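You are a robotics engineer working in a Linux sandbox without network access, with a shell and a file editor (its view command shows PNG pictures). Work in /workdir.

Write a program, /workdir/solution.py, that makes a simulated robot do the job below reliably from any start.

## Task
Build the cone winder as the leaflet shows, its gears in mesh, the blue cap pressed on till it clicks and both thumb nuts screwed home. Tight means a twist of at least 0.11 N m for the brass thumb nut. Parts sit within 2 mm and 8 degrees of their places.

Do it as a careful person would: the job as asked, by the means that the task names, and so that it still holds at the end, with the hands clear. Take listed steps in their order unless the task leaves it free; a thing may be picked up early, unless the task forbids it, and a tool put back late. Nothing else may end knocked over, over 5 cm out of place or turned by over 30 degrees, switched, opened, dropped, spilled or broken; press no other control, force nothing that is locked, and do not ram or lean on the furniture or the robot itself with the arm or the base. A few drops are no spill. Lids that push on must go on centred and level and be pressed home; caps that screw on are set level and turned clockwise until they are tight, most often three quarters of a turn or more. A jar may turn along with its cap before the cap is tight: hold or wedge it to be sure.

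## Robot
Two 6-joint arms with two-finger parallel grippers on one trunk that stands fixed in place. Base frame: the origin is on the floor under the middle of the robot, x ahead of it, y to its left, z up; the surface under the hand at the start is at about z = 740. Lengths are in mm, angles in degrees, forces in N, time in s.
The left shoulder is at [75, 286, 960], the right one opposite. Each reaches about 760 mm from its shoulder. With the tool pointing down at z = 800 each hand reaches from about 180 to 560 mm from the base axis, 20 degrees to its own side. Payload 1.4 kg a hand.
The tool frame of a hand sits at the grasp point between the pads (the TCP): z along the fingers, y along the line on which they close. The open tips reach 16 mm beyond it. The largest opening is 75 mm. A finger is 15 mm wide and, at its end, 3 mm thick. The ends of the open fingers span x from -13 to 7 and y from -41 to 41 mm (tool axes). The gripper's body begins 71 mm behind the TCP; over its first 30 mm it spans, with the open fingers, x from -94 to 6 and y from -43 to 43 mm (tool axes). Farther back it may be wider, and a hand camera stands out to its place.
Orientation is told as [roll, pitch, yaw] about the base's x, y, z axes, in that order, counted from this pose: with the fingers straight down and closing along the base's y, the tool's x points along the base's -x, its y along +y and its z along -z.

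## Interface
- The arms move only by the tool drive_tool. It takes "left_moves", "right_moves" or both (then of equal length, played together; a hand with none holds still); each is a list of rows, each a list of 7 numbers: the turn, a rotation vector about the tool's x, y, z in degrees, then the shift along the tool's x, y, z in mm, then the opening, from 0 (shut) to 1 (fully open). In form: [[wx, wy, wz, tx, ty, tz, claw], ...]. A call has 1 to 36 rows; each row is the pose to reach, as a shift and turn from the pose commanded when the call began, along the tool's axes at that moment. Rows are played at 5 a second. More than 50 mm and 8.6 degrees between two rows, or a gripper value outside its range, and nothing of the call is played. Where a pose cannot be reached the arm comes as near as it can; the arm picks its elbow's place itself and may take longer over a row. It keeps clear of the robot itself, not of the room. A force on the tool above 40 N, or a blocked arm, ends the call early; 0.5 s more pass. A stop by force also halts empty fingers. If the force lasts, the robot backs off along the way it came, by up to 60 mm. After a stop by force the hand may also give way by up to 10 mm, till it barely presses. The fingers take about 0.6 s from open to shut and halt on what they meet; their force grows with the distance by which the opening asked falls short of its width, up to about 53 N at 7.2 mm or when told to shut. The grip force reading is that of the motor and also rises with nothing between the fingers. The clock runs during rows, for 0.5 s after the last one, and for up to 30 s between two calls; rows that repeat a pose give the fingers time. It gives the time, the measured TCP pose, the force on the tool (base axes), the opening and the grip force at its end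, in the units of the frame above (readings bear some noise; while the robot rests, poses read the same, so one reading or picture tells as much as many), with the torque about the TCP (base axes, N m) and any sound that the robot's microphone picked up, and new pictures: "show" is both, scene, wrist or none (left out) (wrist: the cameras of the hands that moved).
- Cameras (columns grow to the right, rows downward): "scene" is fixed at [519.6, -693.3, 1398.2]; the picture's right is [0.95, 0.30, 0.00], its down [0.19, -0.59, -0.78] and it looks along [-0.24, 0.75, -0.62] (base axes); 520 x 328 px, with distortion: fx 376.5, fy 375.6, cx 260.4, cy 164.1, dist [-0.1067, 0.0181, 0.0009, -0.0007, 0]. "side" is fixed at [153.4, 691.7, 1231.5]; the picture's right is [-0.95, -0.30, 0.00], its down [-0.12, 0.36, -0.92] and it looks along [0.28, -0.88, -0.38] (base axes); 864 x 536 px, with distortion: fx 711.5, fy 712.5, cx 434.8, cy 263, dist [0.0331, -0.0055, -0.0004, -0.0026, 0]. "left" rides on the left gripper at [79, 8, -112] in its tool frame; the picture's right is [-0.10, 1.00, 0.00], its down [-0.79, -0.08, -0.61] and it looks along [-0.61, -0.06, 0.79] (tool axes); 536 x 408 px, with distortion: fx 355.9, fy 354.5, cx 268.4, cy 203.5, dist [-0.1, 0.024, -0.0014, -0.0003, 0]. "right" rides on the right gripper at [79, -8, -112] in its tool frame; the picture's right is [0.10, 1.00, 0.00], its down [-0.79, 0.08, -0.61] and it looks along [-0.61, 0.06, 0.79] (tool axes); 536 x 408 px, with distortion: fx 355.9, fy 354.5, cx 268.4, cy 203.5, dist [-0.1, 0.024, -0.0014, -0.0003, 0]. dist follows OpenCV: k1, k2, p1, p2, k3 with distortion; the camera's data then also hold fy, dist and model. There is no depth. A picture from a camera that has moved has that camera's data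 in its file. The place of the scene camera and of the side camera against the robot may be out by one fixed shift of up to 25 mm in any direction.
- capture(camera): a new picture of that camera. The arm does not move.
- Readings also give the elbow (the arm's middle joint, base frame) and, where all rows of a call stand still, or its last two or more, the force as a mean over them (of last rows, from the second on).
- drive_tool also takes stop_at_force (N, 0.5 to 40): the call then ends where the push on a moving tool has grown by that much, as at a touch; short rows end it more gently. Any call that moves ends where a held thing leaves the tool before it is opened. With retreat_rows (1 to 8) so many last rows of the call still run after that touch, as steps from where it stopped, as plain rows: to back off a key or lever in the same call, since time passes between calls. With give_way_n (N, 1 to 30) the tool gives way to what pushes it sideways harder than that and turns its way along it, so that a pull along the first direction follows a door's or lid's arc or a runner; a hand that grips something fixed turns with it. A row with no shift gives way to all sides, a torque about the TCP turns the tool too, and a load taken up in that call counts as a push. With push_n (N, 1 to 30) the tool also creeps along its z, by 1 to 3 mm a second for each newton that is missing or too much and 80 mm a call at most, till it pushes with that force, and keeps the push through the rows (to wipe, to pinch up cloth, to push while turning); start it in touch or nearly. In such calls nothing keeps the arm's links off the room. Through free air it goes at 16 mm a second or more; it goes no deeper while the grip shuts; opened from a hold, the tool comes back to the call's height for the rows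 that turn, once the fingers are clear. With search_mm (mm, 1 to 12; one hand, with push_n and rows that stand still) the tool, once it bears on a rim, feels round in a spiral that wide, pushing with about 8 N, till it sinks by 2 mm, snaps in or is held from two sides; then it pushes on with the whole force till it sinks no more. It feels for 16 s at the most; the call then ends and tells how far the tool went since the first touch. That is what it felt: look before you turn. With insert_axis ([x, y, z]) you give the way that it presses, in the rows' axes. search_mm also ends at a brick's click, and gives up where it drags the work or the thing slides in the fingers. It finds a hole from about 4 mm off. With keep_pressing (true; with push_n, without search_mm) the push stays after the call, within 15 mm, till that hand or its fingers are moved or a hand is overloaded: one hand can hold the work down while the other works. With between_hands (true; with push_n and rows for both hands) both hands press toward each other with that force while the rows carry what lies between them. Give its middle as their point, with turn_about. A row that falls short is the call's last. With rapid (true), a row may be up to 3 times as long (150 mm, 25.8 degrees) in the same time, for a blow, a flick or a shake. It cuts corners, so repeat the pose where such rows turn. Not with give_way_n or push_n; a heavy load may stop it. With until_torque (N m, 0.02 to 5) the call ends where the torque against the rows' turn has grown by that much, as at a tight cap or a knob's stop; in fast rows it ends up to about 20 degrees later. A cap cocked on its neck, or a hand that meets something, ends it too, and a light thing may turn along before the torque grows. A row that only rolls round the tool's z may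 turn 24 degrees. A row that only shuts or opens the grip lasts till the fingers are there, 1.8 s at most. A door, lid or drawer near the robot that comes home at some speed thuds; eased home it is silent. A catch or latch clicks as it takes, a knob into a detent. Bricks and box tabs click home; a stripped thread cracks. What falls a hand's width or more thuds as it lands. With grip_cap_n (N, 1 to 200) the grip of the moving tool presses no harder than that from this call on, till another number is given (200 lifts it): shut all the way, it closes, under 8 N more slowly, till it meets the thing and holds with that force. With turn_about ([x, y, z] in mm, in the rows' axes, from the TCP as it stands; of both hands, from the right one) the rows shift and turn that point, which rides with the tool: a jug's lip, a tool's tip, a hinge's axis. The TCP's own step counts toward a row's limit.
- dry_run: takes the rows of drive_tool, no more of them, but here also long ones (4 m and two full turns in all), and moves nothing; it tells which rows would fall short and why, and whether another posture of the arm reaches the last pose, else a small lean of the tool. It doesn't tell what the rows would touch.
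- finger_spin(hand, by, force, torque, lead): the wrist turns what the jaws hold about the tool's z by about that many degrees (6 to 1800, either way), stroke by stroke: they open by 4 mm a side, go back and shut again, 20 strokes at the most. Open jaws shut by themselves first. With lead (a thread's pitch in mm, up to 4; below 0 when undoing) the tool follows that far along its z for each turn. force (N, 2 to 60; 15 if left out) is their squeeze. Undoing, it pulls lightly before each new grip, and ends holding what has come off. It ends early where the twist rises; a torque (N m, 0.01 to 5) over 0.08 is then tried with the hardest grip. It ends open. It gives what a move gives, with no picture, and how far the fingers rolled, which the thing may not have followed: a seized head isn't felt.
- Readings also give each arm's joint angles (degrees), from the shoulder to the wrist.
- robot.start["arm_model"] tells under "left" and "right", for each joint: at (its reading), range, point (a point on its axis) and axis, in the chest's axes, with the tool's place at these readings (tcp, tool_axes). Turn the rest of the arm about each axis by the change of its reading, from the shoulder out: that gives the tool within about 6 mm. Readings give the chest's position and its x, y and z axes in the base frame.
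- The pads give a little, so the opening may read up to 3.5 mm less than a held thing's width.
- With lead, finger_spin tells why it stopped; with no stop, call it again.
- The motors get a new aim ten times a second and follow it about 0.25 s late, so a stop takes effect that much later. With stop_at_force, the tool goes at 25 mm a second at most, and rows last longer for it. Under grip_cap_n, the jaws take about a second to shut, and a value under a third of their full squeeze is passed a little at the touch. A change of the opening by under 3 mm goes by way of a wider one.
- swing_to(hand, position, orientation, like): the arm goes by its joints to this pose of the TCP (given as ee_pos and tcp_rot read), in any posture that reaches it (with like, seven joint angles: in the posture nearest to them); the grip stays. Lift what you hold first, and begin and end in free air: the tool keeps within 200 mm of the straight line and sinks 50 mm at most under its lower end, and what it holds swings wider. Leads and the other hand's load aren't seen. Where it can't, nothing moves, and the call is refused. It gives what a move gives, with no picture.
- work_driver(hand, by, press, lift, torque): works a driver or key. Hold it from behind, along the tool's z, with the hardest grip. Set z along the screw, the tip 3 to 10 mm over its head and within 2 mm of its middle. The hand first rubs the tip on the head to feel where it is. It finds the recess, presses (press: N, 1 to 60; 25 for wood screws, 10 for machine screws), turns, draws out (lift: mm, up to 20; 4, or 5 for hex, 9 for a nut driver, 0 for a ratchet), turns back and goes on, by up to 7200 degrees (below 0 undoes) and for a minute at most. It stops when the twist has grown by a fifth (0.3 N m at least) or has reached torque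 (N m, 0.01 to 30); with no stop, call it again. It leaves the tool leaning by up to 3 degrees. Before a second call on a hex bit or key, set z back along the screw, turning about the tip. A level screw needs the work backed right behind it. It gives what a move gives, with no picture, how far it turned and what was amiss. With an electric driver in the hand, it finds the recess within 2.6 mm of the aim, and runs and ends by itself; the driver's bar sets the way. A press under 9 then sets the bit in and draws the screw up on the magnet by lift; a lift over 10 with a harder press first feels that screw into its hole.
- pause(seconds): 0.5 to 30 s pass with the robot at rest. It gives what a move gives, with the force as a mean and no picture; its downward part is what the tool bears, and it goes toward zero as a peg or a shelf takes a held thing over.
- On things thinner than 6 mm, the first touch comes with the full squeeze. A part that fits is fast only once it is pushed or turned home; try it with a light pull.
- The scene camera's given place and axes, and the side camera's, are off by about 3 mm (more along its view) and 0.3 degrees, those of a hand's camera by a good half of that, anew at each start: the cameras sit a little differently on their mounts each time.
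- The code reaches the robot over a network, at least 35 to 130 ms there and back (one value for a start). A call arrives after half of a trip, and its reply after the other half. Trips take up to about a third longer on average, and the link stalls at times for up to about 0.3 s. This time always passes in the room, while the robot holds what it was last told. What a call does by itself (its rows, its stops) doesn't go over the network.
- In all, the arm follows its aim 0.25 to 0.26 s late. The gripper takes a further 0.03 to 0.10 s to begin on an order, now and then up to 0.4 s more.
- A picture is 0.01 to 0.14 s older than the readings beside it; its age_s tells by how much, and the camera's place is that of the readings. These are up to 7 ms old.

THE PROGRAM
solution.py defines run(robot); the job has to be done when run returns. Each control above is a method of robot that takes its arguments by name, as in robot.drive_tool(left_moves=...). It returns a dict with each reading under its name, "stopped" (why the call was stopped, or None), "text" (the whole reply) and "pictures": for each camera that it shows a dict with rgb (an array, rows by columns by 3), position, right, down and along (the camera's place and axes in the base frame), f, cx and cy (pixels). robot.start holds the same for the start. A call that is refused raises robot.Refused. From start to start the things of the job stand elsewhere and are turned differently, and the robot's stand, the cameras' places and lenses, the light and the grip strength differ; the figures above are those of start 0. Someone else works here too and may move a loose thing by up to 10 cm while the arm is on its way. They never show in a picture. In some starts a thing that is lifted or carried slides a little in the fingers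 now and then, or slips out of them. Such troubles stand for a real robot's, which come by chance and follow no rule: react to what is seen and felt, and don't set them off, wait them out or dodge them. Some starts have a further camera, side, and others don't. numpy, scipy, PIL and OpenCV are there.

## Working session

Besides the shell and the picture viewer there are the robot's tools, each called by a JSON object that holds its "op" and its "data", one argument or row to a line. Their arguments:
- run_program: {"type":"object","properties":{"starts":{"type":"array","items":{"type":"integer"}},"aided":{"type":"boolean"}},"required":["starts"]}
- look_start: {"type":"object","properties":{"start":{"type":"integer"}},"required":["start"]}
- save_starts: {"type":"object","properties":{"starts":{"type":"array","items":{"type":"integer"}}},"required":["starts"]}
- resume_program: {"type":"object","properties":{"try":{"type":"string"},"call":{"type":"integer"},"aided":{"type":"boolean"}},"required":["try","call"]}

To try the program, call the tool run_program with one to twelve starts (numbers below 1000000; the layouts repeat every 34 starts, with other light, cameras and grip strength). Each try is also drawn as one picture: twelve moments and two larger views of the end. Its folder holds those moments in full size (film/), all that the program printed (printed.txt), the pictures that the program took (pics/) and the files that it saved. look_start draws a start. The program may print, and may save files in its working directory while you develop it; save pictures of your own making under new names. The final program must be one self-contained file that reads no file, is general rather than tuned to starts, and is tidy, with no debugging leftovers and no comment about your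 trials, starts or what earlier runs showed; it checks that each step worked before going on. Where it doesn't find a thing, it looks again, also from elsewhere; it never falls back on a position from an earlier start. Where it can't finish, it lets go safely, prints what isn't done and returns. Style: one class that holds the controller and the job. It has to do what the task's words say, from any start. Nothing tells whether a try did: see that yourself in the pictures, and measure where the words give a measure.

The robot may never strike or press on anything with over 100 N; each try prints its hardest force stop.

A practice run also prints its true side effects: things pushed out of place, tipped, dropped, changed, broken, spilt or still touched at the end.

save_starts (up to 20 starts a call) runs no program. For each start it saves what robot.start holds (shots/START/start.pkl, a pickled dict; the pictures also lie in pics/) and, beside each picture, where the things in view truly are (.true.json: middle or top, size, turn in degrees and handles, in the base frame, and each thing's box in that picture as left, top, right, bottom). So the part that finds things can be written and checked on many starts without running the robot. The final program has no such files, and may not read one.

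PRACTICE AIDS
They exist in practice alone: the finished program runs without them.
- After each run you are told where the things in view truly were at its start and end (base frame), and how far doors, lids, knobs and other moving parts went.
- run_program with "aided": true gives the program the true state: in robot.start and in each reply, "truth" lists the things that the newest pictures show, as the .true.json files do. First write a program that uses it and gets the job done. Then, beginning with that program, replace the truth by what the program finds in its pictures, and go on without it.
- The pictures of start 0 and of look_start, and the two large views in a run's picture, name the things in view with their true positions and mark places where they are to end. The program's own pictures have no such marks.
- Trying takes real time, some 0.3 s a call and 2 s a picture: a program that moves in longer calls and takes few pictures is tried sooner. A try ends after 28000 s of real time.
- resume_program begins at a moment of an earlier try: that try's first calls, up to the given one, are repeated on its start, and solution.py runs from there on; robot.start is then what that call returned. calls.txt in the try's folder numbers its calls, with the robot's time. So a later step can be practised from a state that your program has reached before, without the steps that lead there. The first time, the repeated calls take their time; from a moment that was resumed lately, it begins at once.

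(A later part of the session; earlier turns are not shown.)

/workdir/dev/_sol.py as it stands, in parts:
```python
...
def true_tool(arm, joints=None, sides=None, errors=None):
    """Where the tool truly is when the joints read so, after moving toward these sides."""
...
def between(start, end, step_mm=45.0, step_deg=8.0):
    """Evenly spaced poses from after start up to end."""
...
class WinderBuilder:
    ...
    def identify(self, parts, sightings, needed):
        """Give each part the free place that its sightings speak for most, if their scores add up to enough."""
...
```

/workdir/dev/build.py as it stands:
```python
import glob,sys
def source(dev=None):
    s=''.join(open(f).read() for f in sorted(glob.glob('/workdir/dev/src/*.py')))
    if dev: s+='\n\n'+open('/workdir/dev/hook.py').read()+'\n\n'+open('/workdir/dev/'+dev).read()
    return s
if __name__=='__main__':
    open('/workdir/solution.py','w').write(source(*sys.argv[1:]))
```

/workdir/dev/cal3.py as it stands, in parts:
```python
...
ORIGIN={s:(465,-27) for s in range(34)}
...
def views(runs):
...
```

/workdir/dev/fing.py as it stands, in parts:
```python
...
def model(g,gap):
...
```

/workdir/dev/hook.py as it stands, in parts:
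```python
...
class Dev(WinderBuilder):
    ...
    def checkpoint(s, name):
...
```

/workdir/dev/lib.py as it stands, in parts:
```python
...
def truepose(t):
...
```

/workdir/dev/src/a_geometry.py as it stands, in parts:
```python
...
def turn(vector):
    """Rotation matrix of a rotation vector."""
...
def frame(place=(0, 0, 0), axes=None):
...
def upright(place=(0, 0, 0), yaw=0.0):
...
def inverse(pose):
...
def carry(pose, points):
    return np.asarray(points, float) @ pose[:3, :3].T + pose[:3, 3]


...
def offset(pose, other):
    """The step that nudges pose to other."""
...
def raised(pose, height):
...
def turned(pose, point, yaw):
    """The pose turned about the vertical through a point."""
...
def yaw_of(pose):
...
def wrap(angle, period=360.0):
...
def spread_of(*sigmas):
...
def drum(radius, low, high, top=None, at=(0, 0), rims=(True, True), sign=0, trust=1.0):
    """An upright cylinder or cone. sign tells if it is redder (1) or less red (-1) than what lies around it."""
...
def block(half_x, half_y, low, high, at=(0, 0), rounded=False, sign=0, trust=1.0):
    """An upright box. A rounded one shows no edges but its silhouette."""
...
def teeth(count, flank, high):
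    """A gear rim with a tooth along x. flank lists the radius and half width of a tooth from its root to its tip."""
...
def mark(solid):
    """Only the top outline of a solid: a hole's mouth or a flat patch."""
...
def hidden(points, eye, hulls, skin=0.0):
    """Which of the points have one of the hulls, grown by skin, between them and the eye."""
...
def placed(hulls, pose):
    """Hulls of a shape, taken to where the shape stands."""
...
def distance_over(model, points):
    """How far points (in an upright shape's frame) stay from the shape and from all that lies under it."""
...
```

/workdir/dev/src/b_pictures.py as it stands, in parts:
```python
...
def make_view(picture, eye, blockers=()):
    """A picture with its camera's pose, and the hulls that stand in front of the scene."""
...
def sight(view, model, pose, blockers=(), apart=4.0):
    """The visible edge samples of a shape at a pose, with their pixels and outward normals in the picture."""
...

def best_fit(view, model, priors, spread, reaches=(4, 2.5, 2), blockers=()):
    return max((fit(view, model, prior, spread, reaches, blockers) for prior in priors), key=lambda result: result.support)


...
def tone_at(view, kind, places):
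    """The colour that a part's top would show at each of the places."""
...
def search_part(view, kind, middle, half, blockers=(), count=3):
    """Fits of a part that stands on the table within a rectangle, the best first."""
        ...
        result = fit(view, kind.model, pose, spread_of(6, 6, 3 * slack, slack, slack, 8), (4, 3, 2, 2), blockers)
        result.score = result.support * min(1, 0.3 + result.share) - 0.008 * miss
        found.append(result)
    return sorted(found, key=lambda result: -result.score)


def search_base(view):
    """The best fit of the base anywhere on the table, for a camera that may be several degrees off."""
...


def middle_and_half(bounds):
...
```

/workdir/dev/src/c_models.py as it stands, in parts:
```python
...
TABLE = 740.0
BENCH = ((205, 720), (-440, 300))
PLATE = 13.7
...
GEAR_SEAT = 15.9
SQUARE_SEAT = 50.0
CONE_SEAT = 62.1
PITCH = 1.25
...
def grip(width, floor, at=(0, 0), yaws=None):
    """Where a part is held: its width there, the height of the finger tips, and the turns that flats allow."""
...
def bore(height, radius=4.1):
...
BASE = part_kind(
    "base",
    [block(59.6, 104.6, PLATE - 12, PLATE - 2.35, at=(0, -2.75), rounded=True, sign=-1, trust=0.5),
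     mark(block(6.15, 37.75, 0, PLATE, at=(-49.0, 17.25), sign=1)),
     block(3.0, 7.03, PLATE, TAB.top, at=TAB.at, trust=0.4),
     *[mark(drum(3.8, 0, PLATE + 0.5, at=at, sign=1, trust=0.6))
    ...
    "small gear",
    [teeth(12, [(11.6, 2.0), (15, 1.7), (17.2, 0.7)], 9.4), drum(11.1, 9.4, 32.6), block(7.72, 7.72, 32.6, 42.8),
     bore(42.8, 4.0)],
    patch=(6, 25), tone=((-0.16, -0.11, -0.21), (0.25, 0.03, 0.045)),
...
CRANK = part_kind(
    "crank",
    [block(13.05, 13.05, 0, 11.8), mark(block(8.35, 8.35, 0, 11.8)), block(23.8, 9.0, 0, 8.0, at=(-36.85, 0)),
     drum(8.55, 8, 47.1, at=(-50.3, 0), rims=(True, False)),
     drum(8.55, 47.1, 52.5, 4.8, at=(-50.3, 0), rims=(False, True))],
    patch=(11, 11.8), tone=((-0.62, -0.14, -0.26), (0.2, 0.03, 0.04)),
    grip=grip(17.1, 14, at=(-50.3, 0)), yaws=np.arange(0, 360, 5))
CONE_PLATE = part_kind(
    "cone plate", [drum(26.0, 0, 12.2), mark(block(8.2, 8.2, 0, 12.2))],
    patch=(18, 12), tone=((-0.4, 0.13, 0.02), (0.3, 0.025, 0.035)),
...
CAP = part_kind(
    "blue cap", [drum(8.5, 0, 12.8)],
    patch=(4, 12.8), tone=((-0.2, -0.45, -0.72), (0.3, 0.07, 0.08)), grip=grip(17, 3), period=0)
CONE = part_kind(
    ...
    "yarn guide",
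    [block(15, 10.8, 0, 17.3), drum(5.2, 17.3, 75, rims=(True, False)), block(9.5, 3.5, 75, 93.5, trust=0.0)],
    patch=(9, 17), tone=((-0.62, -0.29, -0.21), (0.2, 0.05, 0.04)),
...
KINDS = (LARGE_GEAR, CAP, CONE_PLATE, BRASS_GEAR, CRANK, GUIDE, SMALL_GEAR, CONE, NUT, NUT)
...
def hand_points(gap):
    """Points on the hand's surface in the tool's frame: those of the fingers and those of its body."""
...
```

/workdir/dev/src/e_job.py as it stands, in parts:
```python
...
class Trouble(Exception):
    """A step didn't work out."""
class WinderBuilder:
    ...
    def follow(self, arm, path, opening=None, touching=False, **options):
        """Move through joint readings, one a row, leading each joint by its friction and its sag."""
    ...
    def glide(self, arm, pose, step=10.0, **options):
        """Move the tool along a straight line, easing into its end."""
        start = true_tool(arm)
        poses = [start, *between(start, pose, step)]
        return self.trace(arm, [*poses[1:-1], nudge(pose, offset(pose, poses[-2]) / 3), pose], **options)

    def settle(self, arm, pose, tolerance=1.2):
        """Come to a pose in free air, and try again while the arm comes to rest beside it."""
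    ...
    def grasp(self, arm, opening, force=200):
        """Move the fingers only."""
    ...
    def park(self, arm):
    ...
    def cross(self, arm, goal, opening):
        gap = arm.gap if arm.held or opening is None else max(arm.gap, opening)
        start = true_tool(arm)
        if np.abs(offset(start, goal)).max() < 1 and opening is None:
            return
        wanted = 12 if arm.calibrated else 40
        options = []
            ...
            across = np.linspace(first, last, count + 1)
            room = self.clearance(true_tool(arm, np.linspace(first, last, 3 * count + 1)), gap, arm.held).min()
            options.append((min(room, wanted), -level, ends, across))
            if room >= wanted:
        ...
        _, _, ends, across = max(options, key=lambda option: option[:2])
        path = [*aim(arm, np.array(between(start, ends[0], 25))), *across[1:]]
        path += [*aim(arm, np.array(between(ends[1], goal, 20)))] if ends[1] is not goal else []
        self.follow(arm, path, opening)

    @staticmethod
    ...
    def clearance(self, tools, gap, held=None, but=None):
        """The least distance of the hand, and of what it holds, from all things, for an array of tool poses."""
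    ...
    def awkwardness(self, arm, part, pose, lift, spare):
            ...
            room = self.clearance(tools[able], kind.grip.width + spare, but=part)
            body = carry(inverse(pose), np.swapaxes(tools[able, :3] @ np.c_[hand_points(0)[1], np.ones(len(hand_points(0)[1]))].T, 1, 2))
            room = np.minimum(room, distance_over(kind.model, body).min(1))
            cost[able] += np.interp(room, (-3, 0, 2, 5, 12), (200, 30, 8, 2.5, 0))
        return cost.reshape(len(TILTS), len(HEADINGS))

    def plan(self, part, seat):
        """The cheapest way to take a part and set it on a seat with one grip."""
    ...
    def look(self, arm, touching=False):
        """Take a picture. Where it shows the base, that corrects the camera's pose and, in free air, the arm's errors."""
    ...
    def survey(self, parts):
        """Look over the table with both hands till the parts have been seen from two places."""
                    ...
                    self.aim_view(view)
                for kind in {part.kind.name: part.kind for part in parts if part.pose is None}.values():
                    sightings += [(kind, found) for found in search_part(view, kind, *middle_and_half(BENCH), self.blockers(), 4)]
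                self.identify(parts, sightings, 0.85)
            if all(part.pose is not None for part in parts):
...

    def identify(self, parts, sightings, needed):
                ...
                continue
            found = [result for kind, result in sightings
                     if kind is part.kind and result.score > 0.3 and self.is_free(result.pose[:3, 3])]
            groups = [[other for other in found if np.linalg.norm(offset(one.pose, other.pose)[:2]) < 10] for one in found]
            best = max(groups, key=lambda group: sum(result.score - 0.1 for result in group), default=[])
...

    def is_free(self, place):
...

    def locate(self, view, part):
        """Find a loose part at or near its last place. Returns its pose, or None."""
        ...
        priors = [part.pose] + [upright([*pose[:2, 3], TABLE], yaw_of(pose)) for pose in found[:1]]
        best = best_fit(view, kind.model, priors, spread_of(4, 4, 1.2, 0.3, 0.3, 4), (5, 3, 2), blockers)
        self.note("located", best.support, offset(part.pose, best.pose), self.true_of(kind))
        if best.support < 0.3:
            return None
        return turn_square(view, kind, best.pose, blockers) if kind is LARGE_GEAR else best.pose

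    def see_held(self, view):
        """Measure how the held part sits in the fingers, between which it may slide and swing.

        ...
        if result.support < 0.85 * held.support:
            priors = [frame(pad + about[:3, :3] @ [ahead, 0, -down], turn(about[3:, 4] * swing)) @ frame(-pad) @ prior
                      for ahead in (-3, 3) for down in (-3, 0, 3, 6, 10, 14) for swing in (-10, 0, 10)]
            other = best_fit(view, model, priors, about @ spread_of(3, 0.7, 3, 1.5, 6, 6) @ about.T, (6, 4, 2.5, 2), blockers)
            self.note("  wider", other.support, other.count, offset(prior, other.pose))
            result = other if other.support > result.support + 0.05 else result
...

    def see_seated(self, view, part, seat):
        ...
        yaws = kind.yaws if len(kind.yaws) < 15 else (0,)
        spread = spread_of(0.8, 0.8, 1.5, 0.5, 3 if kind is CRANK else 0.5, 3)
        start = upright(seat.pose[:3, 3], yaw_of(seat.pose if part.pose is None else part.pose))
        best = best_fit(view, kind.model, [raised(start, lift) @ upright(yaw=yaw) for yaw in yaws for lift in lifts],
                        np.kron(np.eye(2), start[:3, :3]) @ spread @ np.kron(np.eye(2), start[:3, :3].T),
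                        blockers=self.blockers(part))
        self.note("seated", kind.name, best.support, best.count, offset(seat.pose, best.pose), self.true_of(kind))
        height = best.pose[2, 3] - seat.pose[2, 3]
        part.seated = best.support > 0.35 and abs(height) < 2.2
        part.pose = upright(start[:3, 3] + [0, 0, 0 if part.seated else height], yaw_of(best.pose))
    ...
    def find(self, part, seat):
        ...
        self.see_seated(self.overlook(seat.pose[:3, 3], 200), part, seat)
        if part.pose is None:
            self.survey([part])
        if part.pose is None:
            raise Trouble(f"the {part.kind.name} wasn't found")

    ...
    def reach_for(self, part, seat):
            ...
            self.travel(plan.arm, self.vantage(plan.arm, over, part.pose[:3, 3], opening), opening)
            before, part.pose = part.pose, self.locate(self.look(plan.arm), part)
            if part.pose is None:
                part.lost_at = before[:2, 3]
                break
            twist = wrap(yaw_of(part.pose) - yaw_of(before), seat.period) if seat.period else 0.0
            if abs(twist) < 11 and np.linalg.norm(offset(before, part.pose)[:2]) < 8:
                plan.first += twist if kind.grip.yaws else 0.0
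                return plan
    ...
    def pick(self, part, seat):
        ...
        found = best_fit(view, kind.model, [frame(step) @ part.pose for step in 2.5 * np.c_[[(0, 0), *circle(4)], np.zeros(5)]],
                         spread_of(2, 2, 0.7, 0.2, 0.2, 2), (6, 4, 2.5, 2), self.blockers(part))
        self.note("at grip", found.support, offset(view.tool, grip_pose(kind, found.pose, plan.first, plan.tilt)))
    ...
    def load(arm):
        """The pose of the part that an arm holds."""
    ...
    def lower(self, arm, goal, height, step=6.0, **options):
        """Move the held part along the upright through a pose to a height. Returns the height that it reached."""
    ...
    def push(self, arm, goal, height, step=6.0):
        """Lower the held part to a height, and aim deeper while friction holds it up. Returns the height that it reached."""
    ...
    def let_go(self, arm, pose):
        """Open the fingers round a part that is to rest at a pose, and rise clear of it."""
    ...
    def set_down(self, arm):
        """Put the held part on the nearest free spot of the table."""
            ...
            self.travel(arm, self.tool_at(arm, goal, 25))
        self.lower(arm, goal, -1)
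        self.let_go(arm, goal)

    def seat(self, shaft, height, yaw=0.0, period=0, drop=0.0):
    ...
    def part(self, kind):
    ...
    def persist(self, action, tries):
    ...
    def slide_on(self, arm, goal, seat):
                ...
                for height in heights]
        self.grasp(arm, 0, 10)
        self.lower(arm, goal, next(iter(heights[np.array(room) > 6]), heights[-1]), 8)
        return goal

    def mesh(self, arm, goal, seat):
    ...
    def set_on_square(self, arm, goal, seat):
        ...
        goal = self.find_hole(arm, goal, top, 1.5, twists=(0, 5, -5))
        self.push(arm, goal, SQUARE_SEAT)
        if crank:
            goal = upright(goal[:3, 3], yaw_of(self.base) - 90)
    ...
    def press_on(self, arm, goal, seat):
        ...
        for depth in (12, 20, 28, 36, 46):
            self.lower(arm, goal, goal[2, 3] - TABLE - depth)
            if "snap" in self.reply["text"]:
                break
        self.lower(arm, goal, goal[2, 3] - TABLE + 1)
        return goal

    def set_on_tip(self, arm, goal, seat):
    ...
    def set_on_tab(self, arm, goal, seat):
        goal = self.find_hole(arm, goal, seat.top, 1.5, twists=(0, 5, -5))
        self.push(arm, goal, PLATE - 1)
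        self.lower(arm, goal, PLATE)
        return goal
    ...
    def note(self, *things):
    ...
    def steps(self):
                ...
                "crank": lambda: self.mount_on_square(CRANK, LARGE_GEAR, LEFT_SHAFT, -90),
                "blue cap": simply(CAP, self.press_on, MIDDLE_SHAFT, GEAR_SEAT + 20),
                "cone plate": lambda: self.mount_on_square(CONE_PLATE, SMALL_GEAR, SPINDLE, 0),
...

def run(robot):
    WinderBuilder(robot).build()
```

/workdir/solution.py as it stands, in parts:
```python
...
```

```bash
cd /workdir/dev; python - <<'E'
def sub(f,*pairs):
    s=open(f).read()
    for a,b in pairs:
        assert s.count(a)==1,(s.count(a),a)
        s=s.replace(a,b)
    open(f,'w').write(s)
sub('src/c_models.py',
("""[teeth(12, [(11.6, 2.0), (15, 1.7), (17.2, 0.7)], 9.4), drum(11.1, 9.4, 32.6), block(7.72, 7.72, 32.6, 42.8),
     bore(42.8, 4.0)],""","""[teeth(12, [(11.7, 1.95), (15, 1.65), (17.3, 0.7)], 9.8), drum(11.13, 9.8, 33.05), block(7.78, 7.78, 33.05, 43.3),
     bore(43.3, 4.0)],"""),
("""[block(13.05, 13.05, 0, 11.8), mark(block(8.35, 8.35, 0, 11.8)), block(23.8, 9.0, 0, 8.0, at=(-36.85, 0)),
     drum(8.55, 8, 47.1, at=(-50.3, 0), rims=(True, False)),
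     drum(8.55, 47.1, 52.5, 4.8, at=(-50.3, 0), rims=(False, True))],""",
"""[block(13.07, 13.07, 0, 11.7), mark(block(8.7, 8.7, 0, 11.7)), block(24.4, 8.65, 0, 8.7, at=(-37.45, 0)),
     drum(8.85, 8.7, 48, at=(-51.1, 0), rims=(True, False)),
     drum(8.85, 48, 53, 4.9, at=(-51.1, 0), rims=(False, True))],"""),
("grip(17.1, 14, at=(-50.3, 0))","grip(17.7, 14, at=(-51.1, 0))"),
("[drum(26.0, 0, 12.2), mark(block(8.2, 8.2, 0, 12.2))]","[drum(26.2, 0, 12.1), mark(block(8.35, 8.35, 0, 12.1))]"),
("[drum(8.5, 0, 12.8)]","[drum(8.87, 0, 12)]"),("grip=grip(17, 3)","grip=grip(17.8, 3)"),
("[block(15, 10.8, 0, 17.3), drum(5.2, 17.3, 75,","[block(14.8, 10.8, 0, 17.7), drum(5.3, 17.7, 75,"),
("SQUARE_SEAT = 50.0\n","CAP_SEAT = 35.4\nSQUARE_SEAT = 50.0\n"))
sub('src/b_pictures.py',
("def best_fit(","""def depth_spread(view, pose, sigma):
    \"\"\"The covariance of a pose that is unsure only in its distance from the camera.\"\"\"
    ray = np.r_[pose[:3, 3] - view.eye[:3, 3], 0, 0, 0]
    return np.outer(ray, ray) * sigma ** 2 / (ray @ ray)


def best_fit("""))
sub('src/e_job.py',
("""        gap = arm.gap if arm.held or opening is None else max(arm.gap, opening)
        start = true_tool(arm)
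        if np.abs(offset(start, goal)).max() < 1 and opening is None:
            return
""","""        start = true_tool(arm)
        gaps = [arm.gap] if opening in (None, arm.opening) else np.linspace(arm.gap, opening, 3)
        if np.abs(offset(start, goal)).max() < 1 and len(gaps) == 1:
            return
"""),
("""            room = self.clearance(true_tool(arm, np.linspace(first, last, 3 * count + 1)), gap, arm.held).min()
""","""            tools = true_tool(arm, np.linspace(first, last, 3 * count + 1))
            room = min(self.clearance(tools, gap, arm.held).min() for gap in gaps)
"""),
("""        path = [*aim(arm, np.array(between(start, ends[0], 25))), *across[1:]]
        path += [*aim(arm, np.array(between(ends[1], goal, 20)))] if ends[1] is not goal else []
        self.follow(arm, path, opening)
""","""        rise = [*aim(arm, np.array(between(start, ends[0], 25)))]
        descent = [*aim(arm, np.array(between(ends[1], goal, 20)))] if ends[1] is not goal else []
        if len(gaps) > 1 and ends[0] is not start:
            self.follow(arm, rise)
            rise = rise[-1:]
        self.follow(arm, [*rise, *across[1:], *descent], opening)
"""),
("""            body = carry(inverse(pose), np.swapaxes(tools[able, :3] @ np.c_[hand_points(0)[1], np.ones(len(hand_points(0)[1]))].T, 1, 2))
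            room = np.minimum(room, distance_over(kind.model, body).min(1))
            cost[able] += np.interp(room, (-3, 0, 2, 5, 12), (200, 30, 8, 2.5, 0))
""","""            room = np.minimum(room, distance_over(kind.model, carry(inverse(pose) @ tools[able], hand_points(0)[1])).min(1))
            eyes = (tools[able] @ arm.mount)[:, :3, 3] + [0, 0, lift]
            unseen = hidden(eyes, carry(pose, [0, 0, lift + kind.height / 2]), self.blockers(part), 5)
            cost[able] += np.interp(room, (-3, 0, 2, 5, 12), (200, 30, 8, 2.5, 0)) + 3 * unseen
"""),
("""                for kind in {part.kind.name: part.kind for part in parts if part.pose is None}.values():
                    sightings += [(kind, found) for found in search_part(view, kind, *middle_and_half(BENCH), self.blockers(), 4)]
""","""                kinds = {part.kind.name: part.kind for part in parts if part.pose is None}.values()
                sightings += search_table(view, kinds, self.blockers())
"""),
("""            found = [result for kind, result in sightings
                     if kind is part.kind and result.score > 0.3 and self.is_free(result.pose[:3, 3])]
""","""            found = [result for result in sightings if result.kind is part.kind and self.is_free(result.pose[:3, 3])]
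"""),
("""        best = best_fit(view, kind.model, priors, spread_of(4, 4, 1.2, 0.3, 0.3, 4), (5, 3, 2), blockers)
""","""        spread = spread_of(4, 4, 1, 0.3, 0.3, 4) + depth_spread(view, part.pose, 1 if view.on_base else 4)
        best = best_fit(view, kind.model, priors, spread, (5, 3, 2, 2), blockers)
"""),
("""            priors = [frame(pad + about[:3, :3] @ [ahead, 0, -down], turn(about[3:, 4] * swing)) @ frame(-pad) @ prior
                      for ahead in (-3, 3) for down in (-3, 0, 3, 6, 10, 14) for swing in (-10, 0, 10)]
            other = best_fit(view, model, priors, about @ spread_of(3, 0.7, 3, 1.5, 6, 6) @ about.T, (6, 4, 2.5, 2), blockers)
""","""            twist = 120 / model.solids[0].count if model.solids[0].kind == "teeth" else 7
            twisted = [turned(prior, pad, yaw) for yaw in ((-twist, 0, twist) if held.part.kind.period else (0,))]
            priors = [frame(pad + about[:3, :3] @ [ahead, 0, -down], turn(about[3:, 4] * swing)) @ frame(-pad) @ pose
                      for pose in twisted for ahead in (-3, 3) for down in (-3, 0, 3, 6, 10, 14) for swing in (-10, 0, 10)]
            other = best_fit(view, model, priors, about @ spread_of(3, 0.7, 3, 1.5, 6, 6) @ about.T, (6, 4, 2.5, 2), blockers)
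"""),
("""        spread = spread_of(0.8, 0.8, 1.5, 0.5, 3 if kind is CRANK else 0.5, 3)
        start = upright(seat.pose[:3, 3], yaw_of(seat.pose if part.pose is None else part.pose))
        best = best_fit(view, kind.model, [raised(start, lift) @ upright(yaw=yaw) for yaw in yaws for lift in lifts],
                        np.kron(np.eye(2), start[:3, :3]) @ spread @ np.kron(np.eye(2), start[:3, :3].T),
                        blockers=self.blockers(part))
""","""        droops = (0, 4, 8) if kind is CRANK else (0,)
        start = upright(seat.pose[:3, 3], yaw_of(seat.pose if part.pose is None else part.pose))
        priors = [raised(start, lift + droop / 5) @ frame(axes=turn([0, -droop, yaw]))
                  for yaw in yaws for lift in lifts for droop in droops]
        lean = 2 if kind is CRANK else 0.5
        best = best_fit(view, kind.model, priors, spread_of(0.8, 0.8, 1.5, lean, lean, 3), blockers=self.blockers(part))
"""),
("abs(height) < 2.2","abs(height) < 4"),
("""        if part.pose is None:
            self.survey([part])
        if part.pose is None:
            raise""","""        for parts in ([part], [other for other in self.parts if not other.seated]):
            if part.pose is None:
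                self.survey(parts)
        if part.pose is None:
            raise"""),
("""            before, part.pose = part.pose, self.locate(self.look(plan.arm), part)
            if part.pose is None:
                part.lost_at = before[:2, 3]
                break
            twist = wrap(yaw_of(part.pose) - yaw_of(before), seat.period) if seat.period else 0.0
            if abs(twist) < 11 and np.linalg.norm(offset(before, part.pose)[:2]) < 8:
""","""            view = self.look(plan.arm)
            before, part.pose = part.pose, self.locate(view, part)
            if part.pose is None:
                part.lost_at = before[:2, 3]
                break
            twist = wrap(yaw_of(part.pose) - yaw_of(before), seat.period) if seat.period else 0.0
            moved = max(np.linalg.norm(offset(before, part.pose)[:2]), self.see_neighbours(view, part))
            if abs(twist) < 11 and moved < 8:
"""),
("""    def see_held(self, view):""","""    def see_neighbours(self, view, part):
        \"\"\"Correct the places of the loose parts that a view shows near a part. Returns the largest correction.\"\"\"
        moved = 0.0
        for other in self.parts:
            if other is part or other.seated or other.pose is None:
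                continue
            near = np.linalg.norm(offset(part.pose, other.pose)[:2]) < 130
            if near and sight(view, other.kind.model, other.pose, self.blockers(other)).share > 0.6:
                pose = self.locate(view, other, 0.45)
                if pose is not None:
                    moved, other.pose = max(moved, np.linalg.norm(offset(other.pose, pose)[:2])), pose
        return moved

    def see_held(self, view):"""),
("def locate(self, view, part):","def locate(self, view, part, needed=0.3):"),
("""        if best.support < 0.3:
            return None
        return turn_square""","""        if best.support < needed:
            return None
        return turn_square"""),
("""        self.note("located", best.support,""","""        self.note("located", kind.name, best.support,"""),
("""                         spread_of(2, 2, 0.7, 0.2, 0.2, 2), (6, 4, 2.5, 2), self.blockers(part))""",
"""                         spread_of(2, 2, 0.7, 0.2, 0.2, 2) + depth_spread(view, part.pose, 1.5), (6, 4, 2.5, 2),
                         self.blockers(part))"""),
("""        self.lower(arm, goal, -1)
        self.let_go(arm, goal)""","""        self.lower(arm, goal, -4)
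        self.let_go(arm, goal)"""),
("""        self.grasp(arm, 0, 10)
        self.lower(arm, goal, next(iter(heights[np.array(room) > 6]), heights[-1]), 8)
        return goal
""","""        if self.push(arm, goal, seat.top - 16) > seat.top - 10:
            raise Trouble(f"the {arm.held.part.kind.name} didn't go onto its shaft")
        self.grasp(arm, 0, 10)
        self.lower(arm, goal, next(iter(heights[np.array(room) > 6]), heights[-1]), 8)
        return goal
"""),
("""        self.push(arm, goal, SQUARE_SEAT)
        if crank:""","""        if self.push(arm, goal, SQUARE_SEAT) > SQUARE_SEAT + 5:
            raise Trouble(f"the {arm.held.part.kind.name} didn't go onto its square")
        if crank:"""),
("""            self.lower(arm, goal, goal[2, 3] - TABLE - depth)
            if "snap" in self.reply["text"]:
                break
        self.lower(arm, goal, goal[2, 3] - TABLE + 1)
        return goal
""","""            reached = self.lower(arm, goal, CAP_SEAT - depth)
            if "snap" in self.reply["text"]:
                self.lower(arm, goal, reached - 2, 20)
                return goal
        raise Trouble("the blue cap didn't click")
"""),
("""        self.push(arm, goal, PLATE - 1)
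""","""        if self.push(arm, goal, PLATE - 1) > PLATE + 6:
            raise Trouble("the yarn guide didn't go onto its tab")
"""),
("MIDDLE_SHAFT, GEAR_SEAT + 20)","MIDDLE_SHAFT, CAP_SEAT)"),
("""

def run(robot):""","""
    def build(self):
        \"\"\"Take the steps in their order, and leave the hands clear of the work.\"\"\"
        steps = self.steps()
        try:
            self.begin()
            for name in list(steps):
                steps[name]()
                del steps[name]
        except (Trouble, self.robot.Refused) as trouble:
            print(f"Stopped, as {trouble}. Not done: {', '.join(steps)}.")
        try:
            self.persist(self.withdraw, 3)
        except (Trouble, self.robot.Refused) as trouble:
            print(f"The hands aren't back at rest, as {trouble}.")

    def withdraw(self):
        for arm in self.arms:
            if not arm.parked:
                if arm.held:
                    self.set_down(arm)
                self.park(arm)


def run(robot):"""))
sub('src/a_geometry.py',
("""    return np.asarray(points, float) @ pose[:3, :3].T + pose[:3, 3]
""","""    \"\"\"Points taken through a pose, or rows of points through each of an array of poses.\"\"\"
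    place = pose[:3, 3] if pose.ndim == 2 else pose[:, None, :3, 3]
    return np.asarray(points, float) @ np.swapaxes(pose[..., :3, :3], -1, -2) + place
"""))
sub('src/b_pictures.py',
("""        result.score = result.support * min(1, 0.3 + result.share) - 0.008 * miss
""","""        result.kind, result.score = kind, result.support * min(1, 0.3 + result.share) - 0.008 * miss
"""),
("def search_base(view):","""def search_table(view, kinds, blockers):
    \"\"\"Sightings of parts anywhere on the table. Of two at one place, the one that explains more of the picture stays.\"\"\"
    found = [result for kind in kinds for result in search_part(view, kind, *middle_and_half(BENCH), blockers, 4)]
    return [one for one in found if one.score > 0.3 and not any(
        np.linalg.norm(offset(one.pose, other.pose)[:2]) < 18
        and other.count * other.support ** 2 > one.count * one.support ** 2 for other in found)]


def search_base(view):"""))
E
cat > ev5.py <<'E'
"""Survey sightings vs truth on logged survey views."""
from cal3 import *
import os
from multiprocessing import Pool
def one(d):
    s=int(d.split('start')[1])%34; S,L=pickle.load(open('/workdir/runs/%s/log.pkl'%d,'rb')); out=[]
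    R=pickle.load(open('/workdir/runs/%s/views.pkl'%d,'rb'))[:3]
    for r in R:
        if not r['on_base']: continue
        v=make_view(L[r['call']][2]['pictures'][r['side']],r['eye'],r['blockers']); sh=np.r_[r['base'][:2,3]-ORIGIN[s],0]
        bl=placed(BASE.model.hulls,r['base'])
        F=search_table(v,KINDS.values(),bl); T=[t for t in S['truth'] if t['name'] in KINDS]
        for f in F:
            ok=[t for t in T if KINDS[t['name']] is f.kind and np.linalg.norm((truepose(t)[:3,3]+sh-f.pose[:3,3])[:2])<15]
            if not ok and distance_over(BASE.model,carry(inverse(r['base']),[[*f.pose[:2,3],690]]))[0]>4: out.append(('FALSE',f.kind.name,round(f.score,2),d,r['n'],f.pose[:2,3].round()))
        for t in T:
            k=KINDS[t['name']]; p=frame(sh)@truepose(t)
            if sight(v,k.model,p,bl).share<.8: continue
            ok=[f for f in F if f.kind is k and np.linalg.norm((p[:3,3]-f.pose[:3,3])[:2])<15]
            out.append(('TRUE',k.name,round(ok[0].score,2) if ok else 0,d,r['n'],tone_at(v,k,(ok[0].pose if ok else p)[None,:3,3])[0]))
    return out
if __name__=='__main__':
    runs=sorted(d for d in os.listdir('/workdir/runs') if d[:3] in sys.argv[1:])
    R=sum(Pool(2).map(one,runs),[])
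    for k in KINDS.values():
        a=[r for r in R if r[:2]==('TRUE',k.name)]; t=np.array([r[5] for r in a if r[2]>0])
        print(k.name,np.percentile([r[2] for r in a],(10,50,90)),'miss',[(r[3][-2:],r[4],r[5].round(2).tolist()) for r in a if r[2]==0][:5],len(a),'tone',t.mean(0),t.std(0),k.tone[0])
    for r in R:
        if r[0]=='FALSE': print(r)
E
export OMP_NUM_THREADS=1 OPENBLAS_NUM_THREADS=1; time python ev5.py 023
```

```text
small gear [0.45 0.51 0.62] miss [] 19 tone [-0.23 -0.09 -0.17] [0.11 0.03 0.04] [-0.16 -0.11 -0.21]
brass gear [0.   0.53 0.67] miss [('41', 2, [-0.6200000047683716, 0.019999999552965164, 0.07000000029802322]), ('43', 2, [-0.6000000238418579, 0.03999999910593033, 0.1599999964237213]), ('45', 2, [-0.6100000143051147, 0.05000000074505806, 0.12999999523162842])] 19 tone [-0.45  0.06  0.23] [0.12 0.01 0.06] [-0.35  0.06  0.27]
large gear [0.51 0.62 0.67] miss [] 20 tone [-0.4   0.58 -0.22] [0.05 0.03 0.01] [-0.4   0.58 -0.23]
crank [0.6  0.65 0.69] miss [] 16 tone [-0.64 -0.14 -0.26] [0.06 0.01 0.02] [-0.62 -0.14 -0.26]
cone plate [0.6  0.68 0.77] miss [] 18 tone [-0.36  0.13  0.01] [0.11 0.02 0.03] [-0.4   0.13  0.02]
blue cap [0.84 0.88 0.9 ] miss [] 12 tone [-0.2  -0.45 -0.72] [0.09 0.03 0.03] [-0.2  -0.45 -0.72]
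cone [0.5  0.57 0.62] miss [] 14 tone [-0.03  0.05  0.08] [0.06 0.01 0.01] [0.08 0.03 0.05]
thumb nut [0.44 0.52 0.63] miss [] 29 tone [-0.2   0.05  0.29] [0.25 0.02 0.08] [-0.14  0.05  0.31]
yarn guide [0.7  0.78 0.83] miss [] 15 tone [-0.61 -0.3  -0.2 ] [0.05 0.03 0.01] [-0.62 -0.29 -0.21]
('FALSE', 'crank', np.float64(0.4), '023_start36', 1, array([534., 146.]))
('FALSE', 'crank', np.float64(0.49), '023_start39', 1, array([393., 233.]))
('FALSE', 'thumb nut', np.float64(0.33), '023_start39', 1, array([ 699., -242.]))
('FALSE', 'yarn guide', np.float64(0.4), '023_start39', 1, array([ 703., -127.]))
('FALSE', 'yarn guide', np.float64(0.31), '023_start39', 1, array([ 676., -264.]))
('FALSE', 'cone', np.float64(0.3), '023_start39', 2, array([ 522., -274.]))
('FALSE', 'crank', np.float64(0.32), '023_start39', 3, array([377., 160.]))
('FALSE', 'crank', np.float64(0.5), '023_start40', 1, array([ 711., -206.]))
('FALSE', 'crank', np.float64(0.3), '023_start40', 1, array([429., 177.]))
('FALSE', 'yarn guide', np.float64(0.36), '023_start40', 1, array([ 658., -197.]))
('FALSE', 'crank', np.float64(0.38), '023_start40', 2, array([689., -87.]))
('FALSE', 'crank', np.float64(0.34), '023_start40', 2, array([716., -47.]))
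('FALSE', 'crank', np.float64(0.34), '023_start40', 3, array([427., 205.]))
('FALSE', 'thumb nut', np.float64(0.32), '023_start40', 3, array([ 273., -270.]))
('FALSE', 'crank', np.float64(0.32), '023_start41', 1, array([363., 152.]))
('FALSE', 'yarn guide', np.float64(0.36), '023_start41', 1, array([ 653., -167.]))
('FALSE', 'crank', np.float64(0.34), '023_start41', 2, array([ 370., -441.]))
('FALSE', 'crank', np.float64(0.3), '023_start41', 2, array([700., -19.]))
('FALSE', 'crank', np.float64(0.32), '023_start41', 3, array([353., 179.]))
('FALSE', 'small gear', np.float64(0.36), '023_start42', 1, array([ 701., -273.]))
('FALSE', 'crank', np.float64(0.45), '023_start42', 1, array([ 677., -272.]))
('FALSE', 'crank', np.float64(0.39), '023_start42', 1, array([339., 192.]))
('FALSE', 'yarn guide', np.float64(0.41), '023_start42', 1, array([ 656., -260.]))
('FALSE', 'yarn guide', np.float64(0.35), '023_start42', 1, array([ 683., -220.]))
('FALSE', 'crank', np.float64(0.31), '023_start42', 3, array([344., 221.]))
('FALSE', 'thumb nut', np.float64(0.32), '023_start42', 3, array([ 326., -263.]))
('FALSE', 'crank', np.float64(0.43), '023_start43', 1, array([388., 244.]))
('FALSE', 'crank', np.float64(0.39), '023_start43', 1, array([374., 163.]))
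('FALSE', 'thumb nut', np.float64(0.48), '023_start43', 2, array([ 498., -191.]))
('FALSE', 'cone', np.float64(0.35), '023_start45', 2, array([ 501., -206.]))
('FALSE', 'thumb nut', np.float64(0.53), '023_start45', 2, array([ 532., -265.]))
('FALSE', 'thumb nut', np.float64(0.31), '023_start45', 2, array([ 304., -297.]))
('FALSE', 'yarn guide', np.float64(0.44), '023_start45', 3, array([ 386., -284.]))
('FALSE', 'crank', np.float64(0.3), '023_start46', 1, array([299.,  86.]))
('FALSE', 'thumb nut', np.float64(0.32), '023_start46', 1, array([ 543., -186.]))
('FALSE', 'thumb nut', np.float64(0.59), '023_start46', 2, array([ 555., -210.]))
('FALSE', 'crank', np.float64(0.43), '023_start47', 1, array([ 698., -248.]))
('FALSE', 'yarn guide', np.float64(0.32), '023_start47', 1, array([ 703., -195.]))
('FALSE', 'crank', np.float64(0.32), '023_start47', 3, array([361., 211.]))
('FALSE', 'crank', np.float64(0.3), '023_start47', 3, array([360., 188.]))
('FALSE', 'small gear', np.float64(0.38), '023_start48', 1, array([ 707., -270.]))
('FALSE', 'crank', np.float64(0.44), '023_start48', 1, array([421., 178.]))
('FALSE', 'crank', np.float64(0.43), '023_start48', 1, array([449., 257.]))
('FALSE', 'thumb nut', np.float64(0.4), '023_start48', 1, array([ 695., -328.]))
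('FALSE', 'cone', np.float64(0.3), '023_start48', 2, array([ 354., -301.]))
('FALSE', 'crank', np.float64(0.49), '023_start49', 1, array([416., 271.]))
('FALSE', 'crank', np.float64(0.43), '023_start49', 1, array([392., 179.]))
('FALSE', 'small gear', np.float64(0.34), '023_start49', 2, array([ 587., -411.]))
('FALSE', 'crank', np.float64(0.33), '023_start49', 2, array([698., -50.]))
real	1m57.407s
user	3m47.288s
sys	0m3.255s
```

```bash
cd /workdir/dev; cat > ed.py <<'E'
def sub(f,*pairs):
    f='/workdir/dev/src/'+{'a':'a_geometry','b':'b_pictures','c':'c_models','d':'d_arms','e':'e_job'}[f]+'.py'
    s=open(f).read()
    for a,b in pairs:
        assert s.count(a)==1,(s.count(a),a)
        s=s.replace(a,b)
    open(f,'w').write(s)
E
python - <<'E'
from ed import sub
sub('c',("yaws=(0,), grain=1.5):","yaws=(0,), grain=1.5, least=0.38):"),
("""    period is the turn after which it fits again, yaws are the turns at which it is sought.
""","""    period is the turn after which it fits again. It is sought at yaws on a grid of grain, and a sighting
    from afar needs a score of least.
"""),
("yaws=yaws, grain=grain)","yaws=yaws, grain=grain, least=least)"),
("((-0.16, -0.11, -0.21), (0.25, 0.03, 0.045))","((-0.2, -0.1, -0.19), (0.25, 0.035, 0.05))"),
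("((-0.35, 0.06, 0.27), (0.35, 0.03, 0.07))","((-0.42, 0.055, 0.22), (0.33, 0.03, 0.085))"),
("((0.08, 0.025, 0.05), (0.25, 0.035, 0.03))","((0.03, 0.035, 0.065), (0.25, 0.035, 0.03))"),
("yaws=np.arange(0, 360, 5))","yaws=np.arange(0, 360, 5), least=0.48)"),
("grip=grip(17.8, 3), period=0)","grip=grip(17.8, 3), period=0, least=0.5)"),
("yaws=np.arange(0, 180, 10))","yaws=np.arange(0, 180, 10), least=0.5)"))
sub('b',("one.score > 0.3 and not any(","one.score > one.kind.least and not any("))
sub('e',("""            if part.pose is not None:
                continue
            found = [result""","""            hub_unplaced = part.kind is NUT and self.part(BRASS_GEAR).pose is None
            if part.pose is not None or (hub_unplaced and needed > 0.5):
                continue
            found = [result"""),
("""if their scores add up to enough.\"\"\"""","""if their scores add up to enough.

        From afar the brass gear's hub looks like a nut, so the nuts wait for that gear.
        \"\"\""""),
("        self.identify(parts, sightings, 0.45)","        self.identify(parts, sightings, 0.4)"),
("self.identify(parts, sightings, 0.85)","self.identify(parts, sightings, 0.75)"))
E
cat > x16.py <<'E'
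def experiment(w):
    steps, begin = w.steps, w.begin
    def wrapped():
        def one(name, step):
            def go():
                w.note('STEP', name); step(); w.checkpoint(name.replace(' ', '_'))
            return go
        return {name: one(name, step) for name, step in steps().items()}
    def begun():
        begin(); w.checkpoint('survey')
    w.steps, w.begin = wrapped, begun
    w.build()
    print('end', w.t)
E
python build.py x16.py; python -c "
import ast;ast.parse(open('/workdir/solution.py').read())"; python -m pyflakes /workdir/solution.py 2>&1 | head
```

```text
python3.13: No module named pyflakes
```

{"op": "run_program", "data": {
  "starts": [50,51,52,53,54,55,56,57,58,59,60,61],
  "aided": true
}}

```text
start 50: the program ran to its end; ended at 397 s after 252 calls; force stops 0; side effects: none; picture: runs/026_start50/film.png
truly, at the start (base frame, mm): large gear wheel middle [505.0, 103.0, 763.0], turned -62.0 degrees; brass gear wheel middle [513.0, -282.0, 749.0], turned -78.0 degrees; small gear wheel middle [385.0, -249.0, 762.0], turned -86.0 degrees; crank handle middle [367.0, 133.0, 766.0], turned -69.0 degrees; cone plate middle [301.0, -112.0, 746.0], turned -97.0 degrees; winding cone middle [358.0, -313.0, 770.0], turned -83.0 degrees; yarn guide middle [268.0, -192.0, 787.0], turned -73.0 degrees; brass thumb nut middle [279.0, -9.0, 747.0], turned -113.0 degrees; brass thumb nut middle [348.0, -42.0, 747.0], turned -97.0 degrees; blue cap middle [358.0, 20.0, 747.0], turned -116.0 degrees; black peg middle [380.0, 295.0, 761.0], turned -90.0 degrees; black peg middle [380.0, 255.0, 761.0], turned -90.0 degrees; black peg middle [380.0, 215.0, 761.0], turned -90.0 degrees; black peg middle [420.0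, 295.0, 761.0], turned -90.0 degrees; black peg middle [420.0, 255.0, 761.0], turned -90.0 degrees; black peg middle [420.0, 215.0, 761.0], turned -90.0 degrees
truly, at the end (base frame, mm): large gear wheel middle [465.0, -24.0, 779.0], turned -90.0 degrees; brass gear wheel middle [465.0, -85.0, 765.0], turned -153.0 degrees; small gear wheel middle [465.0, -123.0, 778.0], turned -86.0 degrees; crank handle middle [465.0, 2.0, 815.0], turned -90.0 degrees; cone plate middle [465.0, -122.0, 796.0], turned -86.0 degrees; winding cone middle [464.0, -123.0, 832.0], turned -81.0 degrees; yarn guide middle [268.0, -192.0, 787.0], turned -73.0 degrees; brass thumb nut middle [279.0, -9.0, 747.0], turned -113.0 degrees; brass thumb nut middle [465.0, -24.0, 818.0], turned -98.0 degrees; blue cap middle [465.0, -85.0, 782.0], turned -62.0 degrees; leaflet middle [706.0, 19.0, 873.0], turned -94.0 degrees; black peg middle [460.0, 215.0, 761.0], turned -90.0 degrees; black peg middle [500.0, 215.0, 761.0], turned -90.0 degrees; black peg middle [420.0, 215.0, 761.0], turned -90.0 degrees; black peg middle [380.0, 295.0, 761.0], turned -90.0 degrees; black peg middle [380.0, 215.0, 761.0], turned -90.0 degrees
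Traceback (most recent call last):
  File "solution.py", line 1668, in run
    experiment(w)
    ~~~~~~~~~~^^^
  File "solution.py", line 1687, in experiment
    w.build()
    ~~~~~~~^^
  File "solution.py", line 1563, in build
    steps[name]()
    ~~~~~~~~~~~^^
  File "solution.py", line 1681, in go
    w.note('STEP', name); step(); w.checkpoint(name.replace(' ', '_'))
                          ~~~~^^
  File "solution.py", line 1553, in <lambda>
    "nut over the crank": lambda: self.mount_nut(LEFT_SHAFT),
                                  ~~~~~~~~~~~~~~^^^^^^^^^^^^
  File "solution.py", line 1540, in mount_nut
    self.persist(lambda: self.screw_home(part, TABLE + shaft.top - 11.4), 3)
    ~~~~~~~~~~~~^^^^^^^^^^^^^^^^^^^^^^^^^^^^^^^^^^^^^^^^^^^^^^^^^^^^^^^^^^^^
  File "solution.py", line 1382, in persist
    return action()
  File "solution.py", line 1540, in <lambda>
    self.persist(lambda: self.screw_home(part, TABLE + shaft.top - 11.4), 3)
                         ~~~~~~~~~~~~~~~^^^^^^^^^^^^^^^^^^^^^^^^^^^^^^^^
  File "solution.py", line 1507, in screw_home
    self.note("  nut", found.support, offset(raised(part.pose, -heights[-1]), found.pose)[:3], [t for t in self.true_of(NUT) if t[0][2] > 770])
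                                                                                                                                ~~~~^^^
IndexError: string index out of range

start 51: the program ran to its end; ended at 330 s after 221 calls; force stops 0; side effects: none; picture: runs/026_start51/film.png
truly, at the start (base frame, mm): large gear wheel middle [480.0, 182.0, 763.0], turned -96.0 degrees; brass gear wheel middle [522.0, -191.0, 749.0], turned -111.0 degrees; small gear wheel middle [390.0, -208.0, 762.0], turned -99.0 degrees; crank handle middle [369.0, 120.0, 766.0], turned -101.0 degrees; cone plate middle [277.0, -108.0, 746.0], turned -119.0 degrees; winding cone middle [256.0, -193.0, 770.0], turned -119.0 degrees; yarn guide middle [517.0, -259.0, 787.0], turned -94.0 degrees; brass thumb nut middle [282.0, 45.0, 747.0], turned -115.0 degrees; brass thumb nut middle [342.0, -20.0, 747.0], turned -77.0 degrees; blue cap middle [310.0, 132.0, 747.0], turned -102.0 degrees; black peg middle [380.0, 265.0, 761.0], turned -90.0 degrees; black peg middle [420.0, 265.0, 761.0], turned -90.0 degrees; black peg middle [380.0, 305.0, 761.0], turned -90.0 degrees; black peg middle [460.0, 265.0, 761.0], turned -90.0 degrees; black peg middle [420.0, 305.0, 761.0], turned -90.0 degrees; black peg middle [500.0, 265.0, 761.0], turned -90.0 degrees
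truly, at the end (base frame, mm): large gear wheel middle [465.0, 26.0, 779.0], turned -91.0 degrees; brass gear wheel middle [465.0, -35.0, 765.0], turned -46.0 degrees; small gear wheel middle [465.0, -73.0, 778.0], turned -101.0 degrees; crank handle middle [466.0, 52.0, 815.0], turned -91.0 degrees; cone plate middle [465.0, -73.0, 796.0], turned 169.0 degrees; winding cone middle [465.0, -73.0, 832.0], turned -45.0 degrees; yarn guide middle [517.0, -259.0, 787.0], turned -94.0 degrees; brass thumb nut middle [282.0, 45.0, 747.0], turned -115.0 degrees; brass thumb nut middle [465.0, 26.0, 818.0], turned -76.0 degrees; blue cap middle [465.0, -35.0, 782.0], turned -18.0 degrees; leaflet middle [720.0, 22.0, 873.0], turned -75.0 degrees; black peg middle [460.0, 265.0, 761.0], turned -90.0 degrees; black peg middle [500.0, 265.0, 761.0], turned -90.0 degrees; black peg middle [420.0, 265.0, 761.0], turned -90.0 degrees; black peg middle [380.0, 265.0, 761.0], turned -90.0 degrees; black peg middle [460.0, 305.0, 761.0], turned -90.0 degrees
Traceback (most recent call last):
  File "solution.py", line 1668, in run
    experiment(w)
    ~~~~~~~~~~^^^
  File "solution.py", line 1687, in experiment
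    w.build()
    ~~~~~~~^^
  File "solution.py", line 1563, in build
    steps[name]()
    ~~~~~~~~~~~^^
  File "solution.py", line 1681, in go
    w.note('STEP', name); step(); w.checkpoint(name.replace(' ', '_'))
                          ~~~~^^
  File "solution.py", line 1553, in <lambda>
    "nut over the crank": lambda: self.mount_nut(LEFT_SHAFT),
                                  ~~~~~~~~~~~~~~^^^^^^^^^^^^
  File "solution.py", line 1540, in mount_nut
    self.persist(lambda: self.screw_home(part, TABLE + shaft.top - 11.4), 3)
    ~~~~~~~~~~~~^^^^^^^^^^^^^^^^^^^^^^^^^^^^^^^^^^^^^^^^^^^^^^^^^^^^^^^^^^^^
  File "solution.py", line 1382, in persist
    return action()
  File "solution.py", line 1540, in <lambda>
    self.persist(lambda: self.screw_home(part, TABLE + shaft.top - 11.4), 3)
                         ~~~~~~~~~~~~~~~^^^^^^^^^^^^^^^^^^^^^^^^^^^^^^^^
  File "solution.py", line 1507, in screw_home
    self.note("  nut", found.support, offset(raised(part.pose, -heights[-1]), found.pose)[:3], [t for t in self.true_of(NUT) if t[0][2] > 770])
                                                                                                                                ~~~~^^^
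IndexError: string index out of range

start 52: the program ran to its end; ended at 352 s after 214 calls; force stops 0; side effects: none; picture: runs/026_start52/film.png
truly, at the start (base frame, mm): large gear wheel middle [467.0, 159.0, 763.0], turned -88.0 degrees; brass gear wheel middle [482.0, -246.0, 749.0], turned -66.0 degrees; small gear wheel middle [506.0, -170.0, 762.0], turned -76.0 degrees; crank handle middle [247.0, 115.0, 766.0], turned -92.0 degrees; cone plate middle [327.0, -98.0, 746.0], turned -118.0 degrees; winding cone middle [400.0, -261.0, 770.0], turned -82.0 degrees; yarn guide middle [378.0, -204.0, 787.0], turned -87.0 degrees; brass thumb nut middle [366.0, 38.0, 747.0], turned -100.0 degrees; brass thumb nut middle [307.0, 11.0, 747.0], turned -63.0 degrees; blue cap middle [301.0, 83.0, 747.0], turned -80.0 degrees; black peg middle [380.0, 265.0, 761.0], turned -90.0 degrees; black peg middle [420.0, 265.0, 761.0], turned -90.0 degrees; black peg middle [380.0, 305.0, 761.0], turned -90.0 degrees; black peg middle [460.0, 265.0, 761.0], turned -90.0 degrees; black peg middle [420.0, 305.0, 761.0], turned -90.0 degrees; black peg middle [380.0, 345.0, 761.0], turned -90.0 degrees
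truly, at the end (base frame, mm): large gear wheel middle [465.0, 26.0, 779.0], turned -91.0 degrees; brass gear wheel middle [465.0, -35.0, 765.0], turned 13.0 degrees; small gear wheel middle [465.0, -72.0, 778.0], turned -66.0 degrees; crank handle middle [465.0, 52.0, 815.0], turned -91.0 degrees; cone plate middle [466.0, -73.0, 796.0], turned -156.0 degrees; winding cone middle [465.0, -73.0, 832.0], turned -46.0 degrees; yarn guide middle [378.0, -204.0, 787.0], turned -87.0 degrees; brass thumb nut middle [465.0, 26.0, 818.0], turned -101.0 degrees; brass thumb nut middle [307.0, 11.0, 747.0], turned -63.0 degrees; blue cap middle [465.0, -35.0, 782.0], turned 4.0 degrees; leaflet middle [702.0, 7.0, 873.0], turned -105.0 degrees; black peg middle [460.0, 265.0, 761.0], turned -90.0 degrees; black peg middle [500.0, 265.0, 761.0], turned -90.0 degrees; black peg middle [420.0, 265.0, 761.0], turned -90.0 degrees; black peg middle [380.0, 265.0, 761.0], turned -90.0 degrees; black peg middle [460.0, 305.0, 761.0], turned -90.0 degrees
Traceback (most recent call last):
  File "solution.py", line 1668, in run
    experiment(w)
    ~~~~~~~~~~^^^
  File "solution.py", line 1687, in experiment
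    w.build()
    ~~~~~~~^^
  File "solution.py", line 1563, in build
    steps[name]()
    ~~~~~~~~~~~^^
  File "solution.py", line 1681, in go
    w.note('STEP', name); step(); w.checkpoint(name.replace(' ', '_'))
                          ~~~~^^
  File "solution.py", line 1553, in <lambda>
    "nut over the crank": lambda: self.mount_nut(LEFT_SHAFT),
                                  ~~~~~~~~~~~~~~^^^^^^^^^^^^
  File "solution.py", line 1540, in mount_nut
    self.persist(lambda: self.screw_home(part, TABLE + shaft.top - 11.4), 3)
    ~~~~~~~~~~~~^^^^^^^^^^^^^^^^^^^^^^^^^^^^^^^^^^^^^^^^^^^^^^^^^^^^^^^^^^^^
  File "solution.py", line 1382, in persist
    return action()
  File "solution.py", line 1540, in <lambda>
    self.persist(lambda: self.screw_home(part, TABLE + shaft.top - 11.4), 3)
                         ~~~~~~~~~~~~~~~^^^^^^^^^^^^^^^^^^^^^^^^^^^^^^^^
  File "solution.py", line 1507, in screw_home
    self.note("  nut", found.support, offset(raised(part.pose, -heights[-1]), found.pose)[:3], [t for t in self.true_of(NUT) if t[0][2] > 770])
                                                                                                                                ~~~~^^^
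IndexError: string index out of range

start 53: the program ran to its end; ended at 400 s after 261 calls; force stops 0; side effects: none; picture: runs/026_start53/film.png
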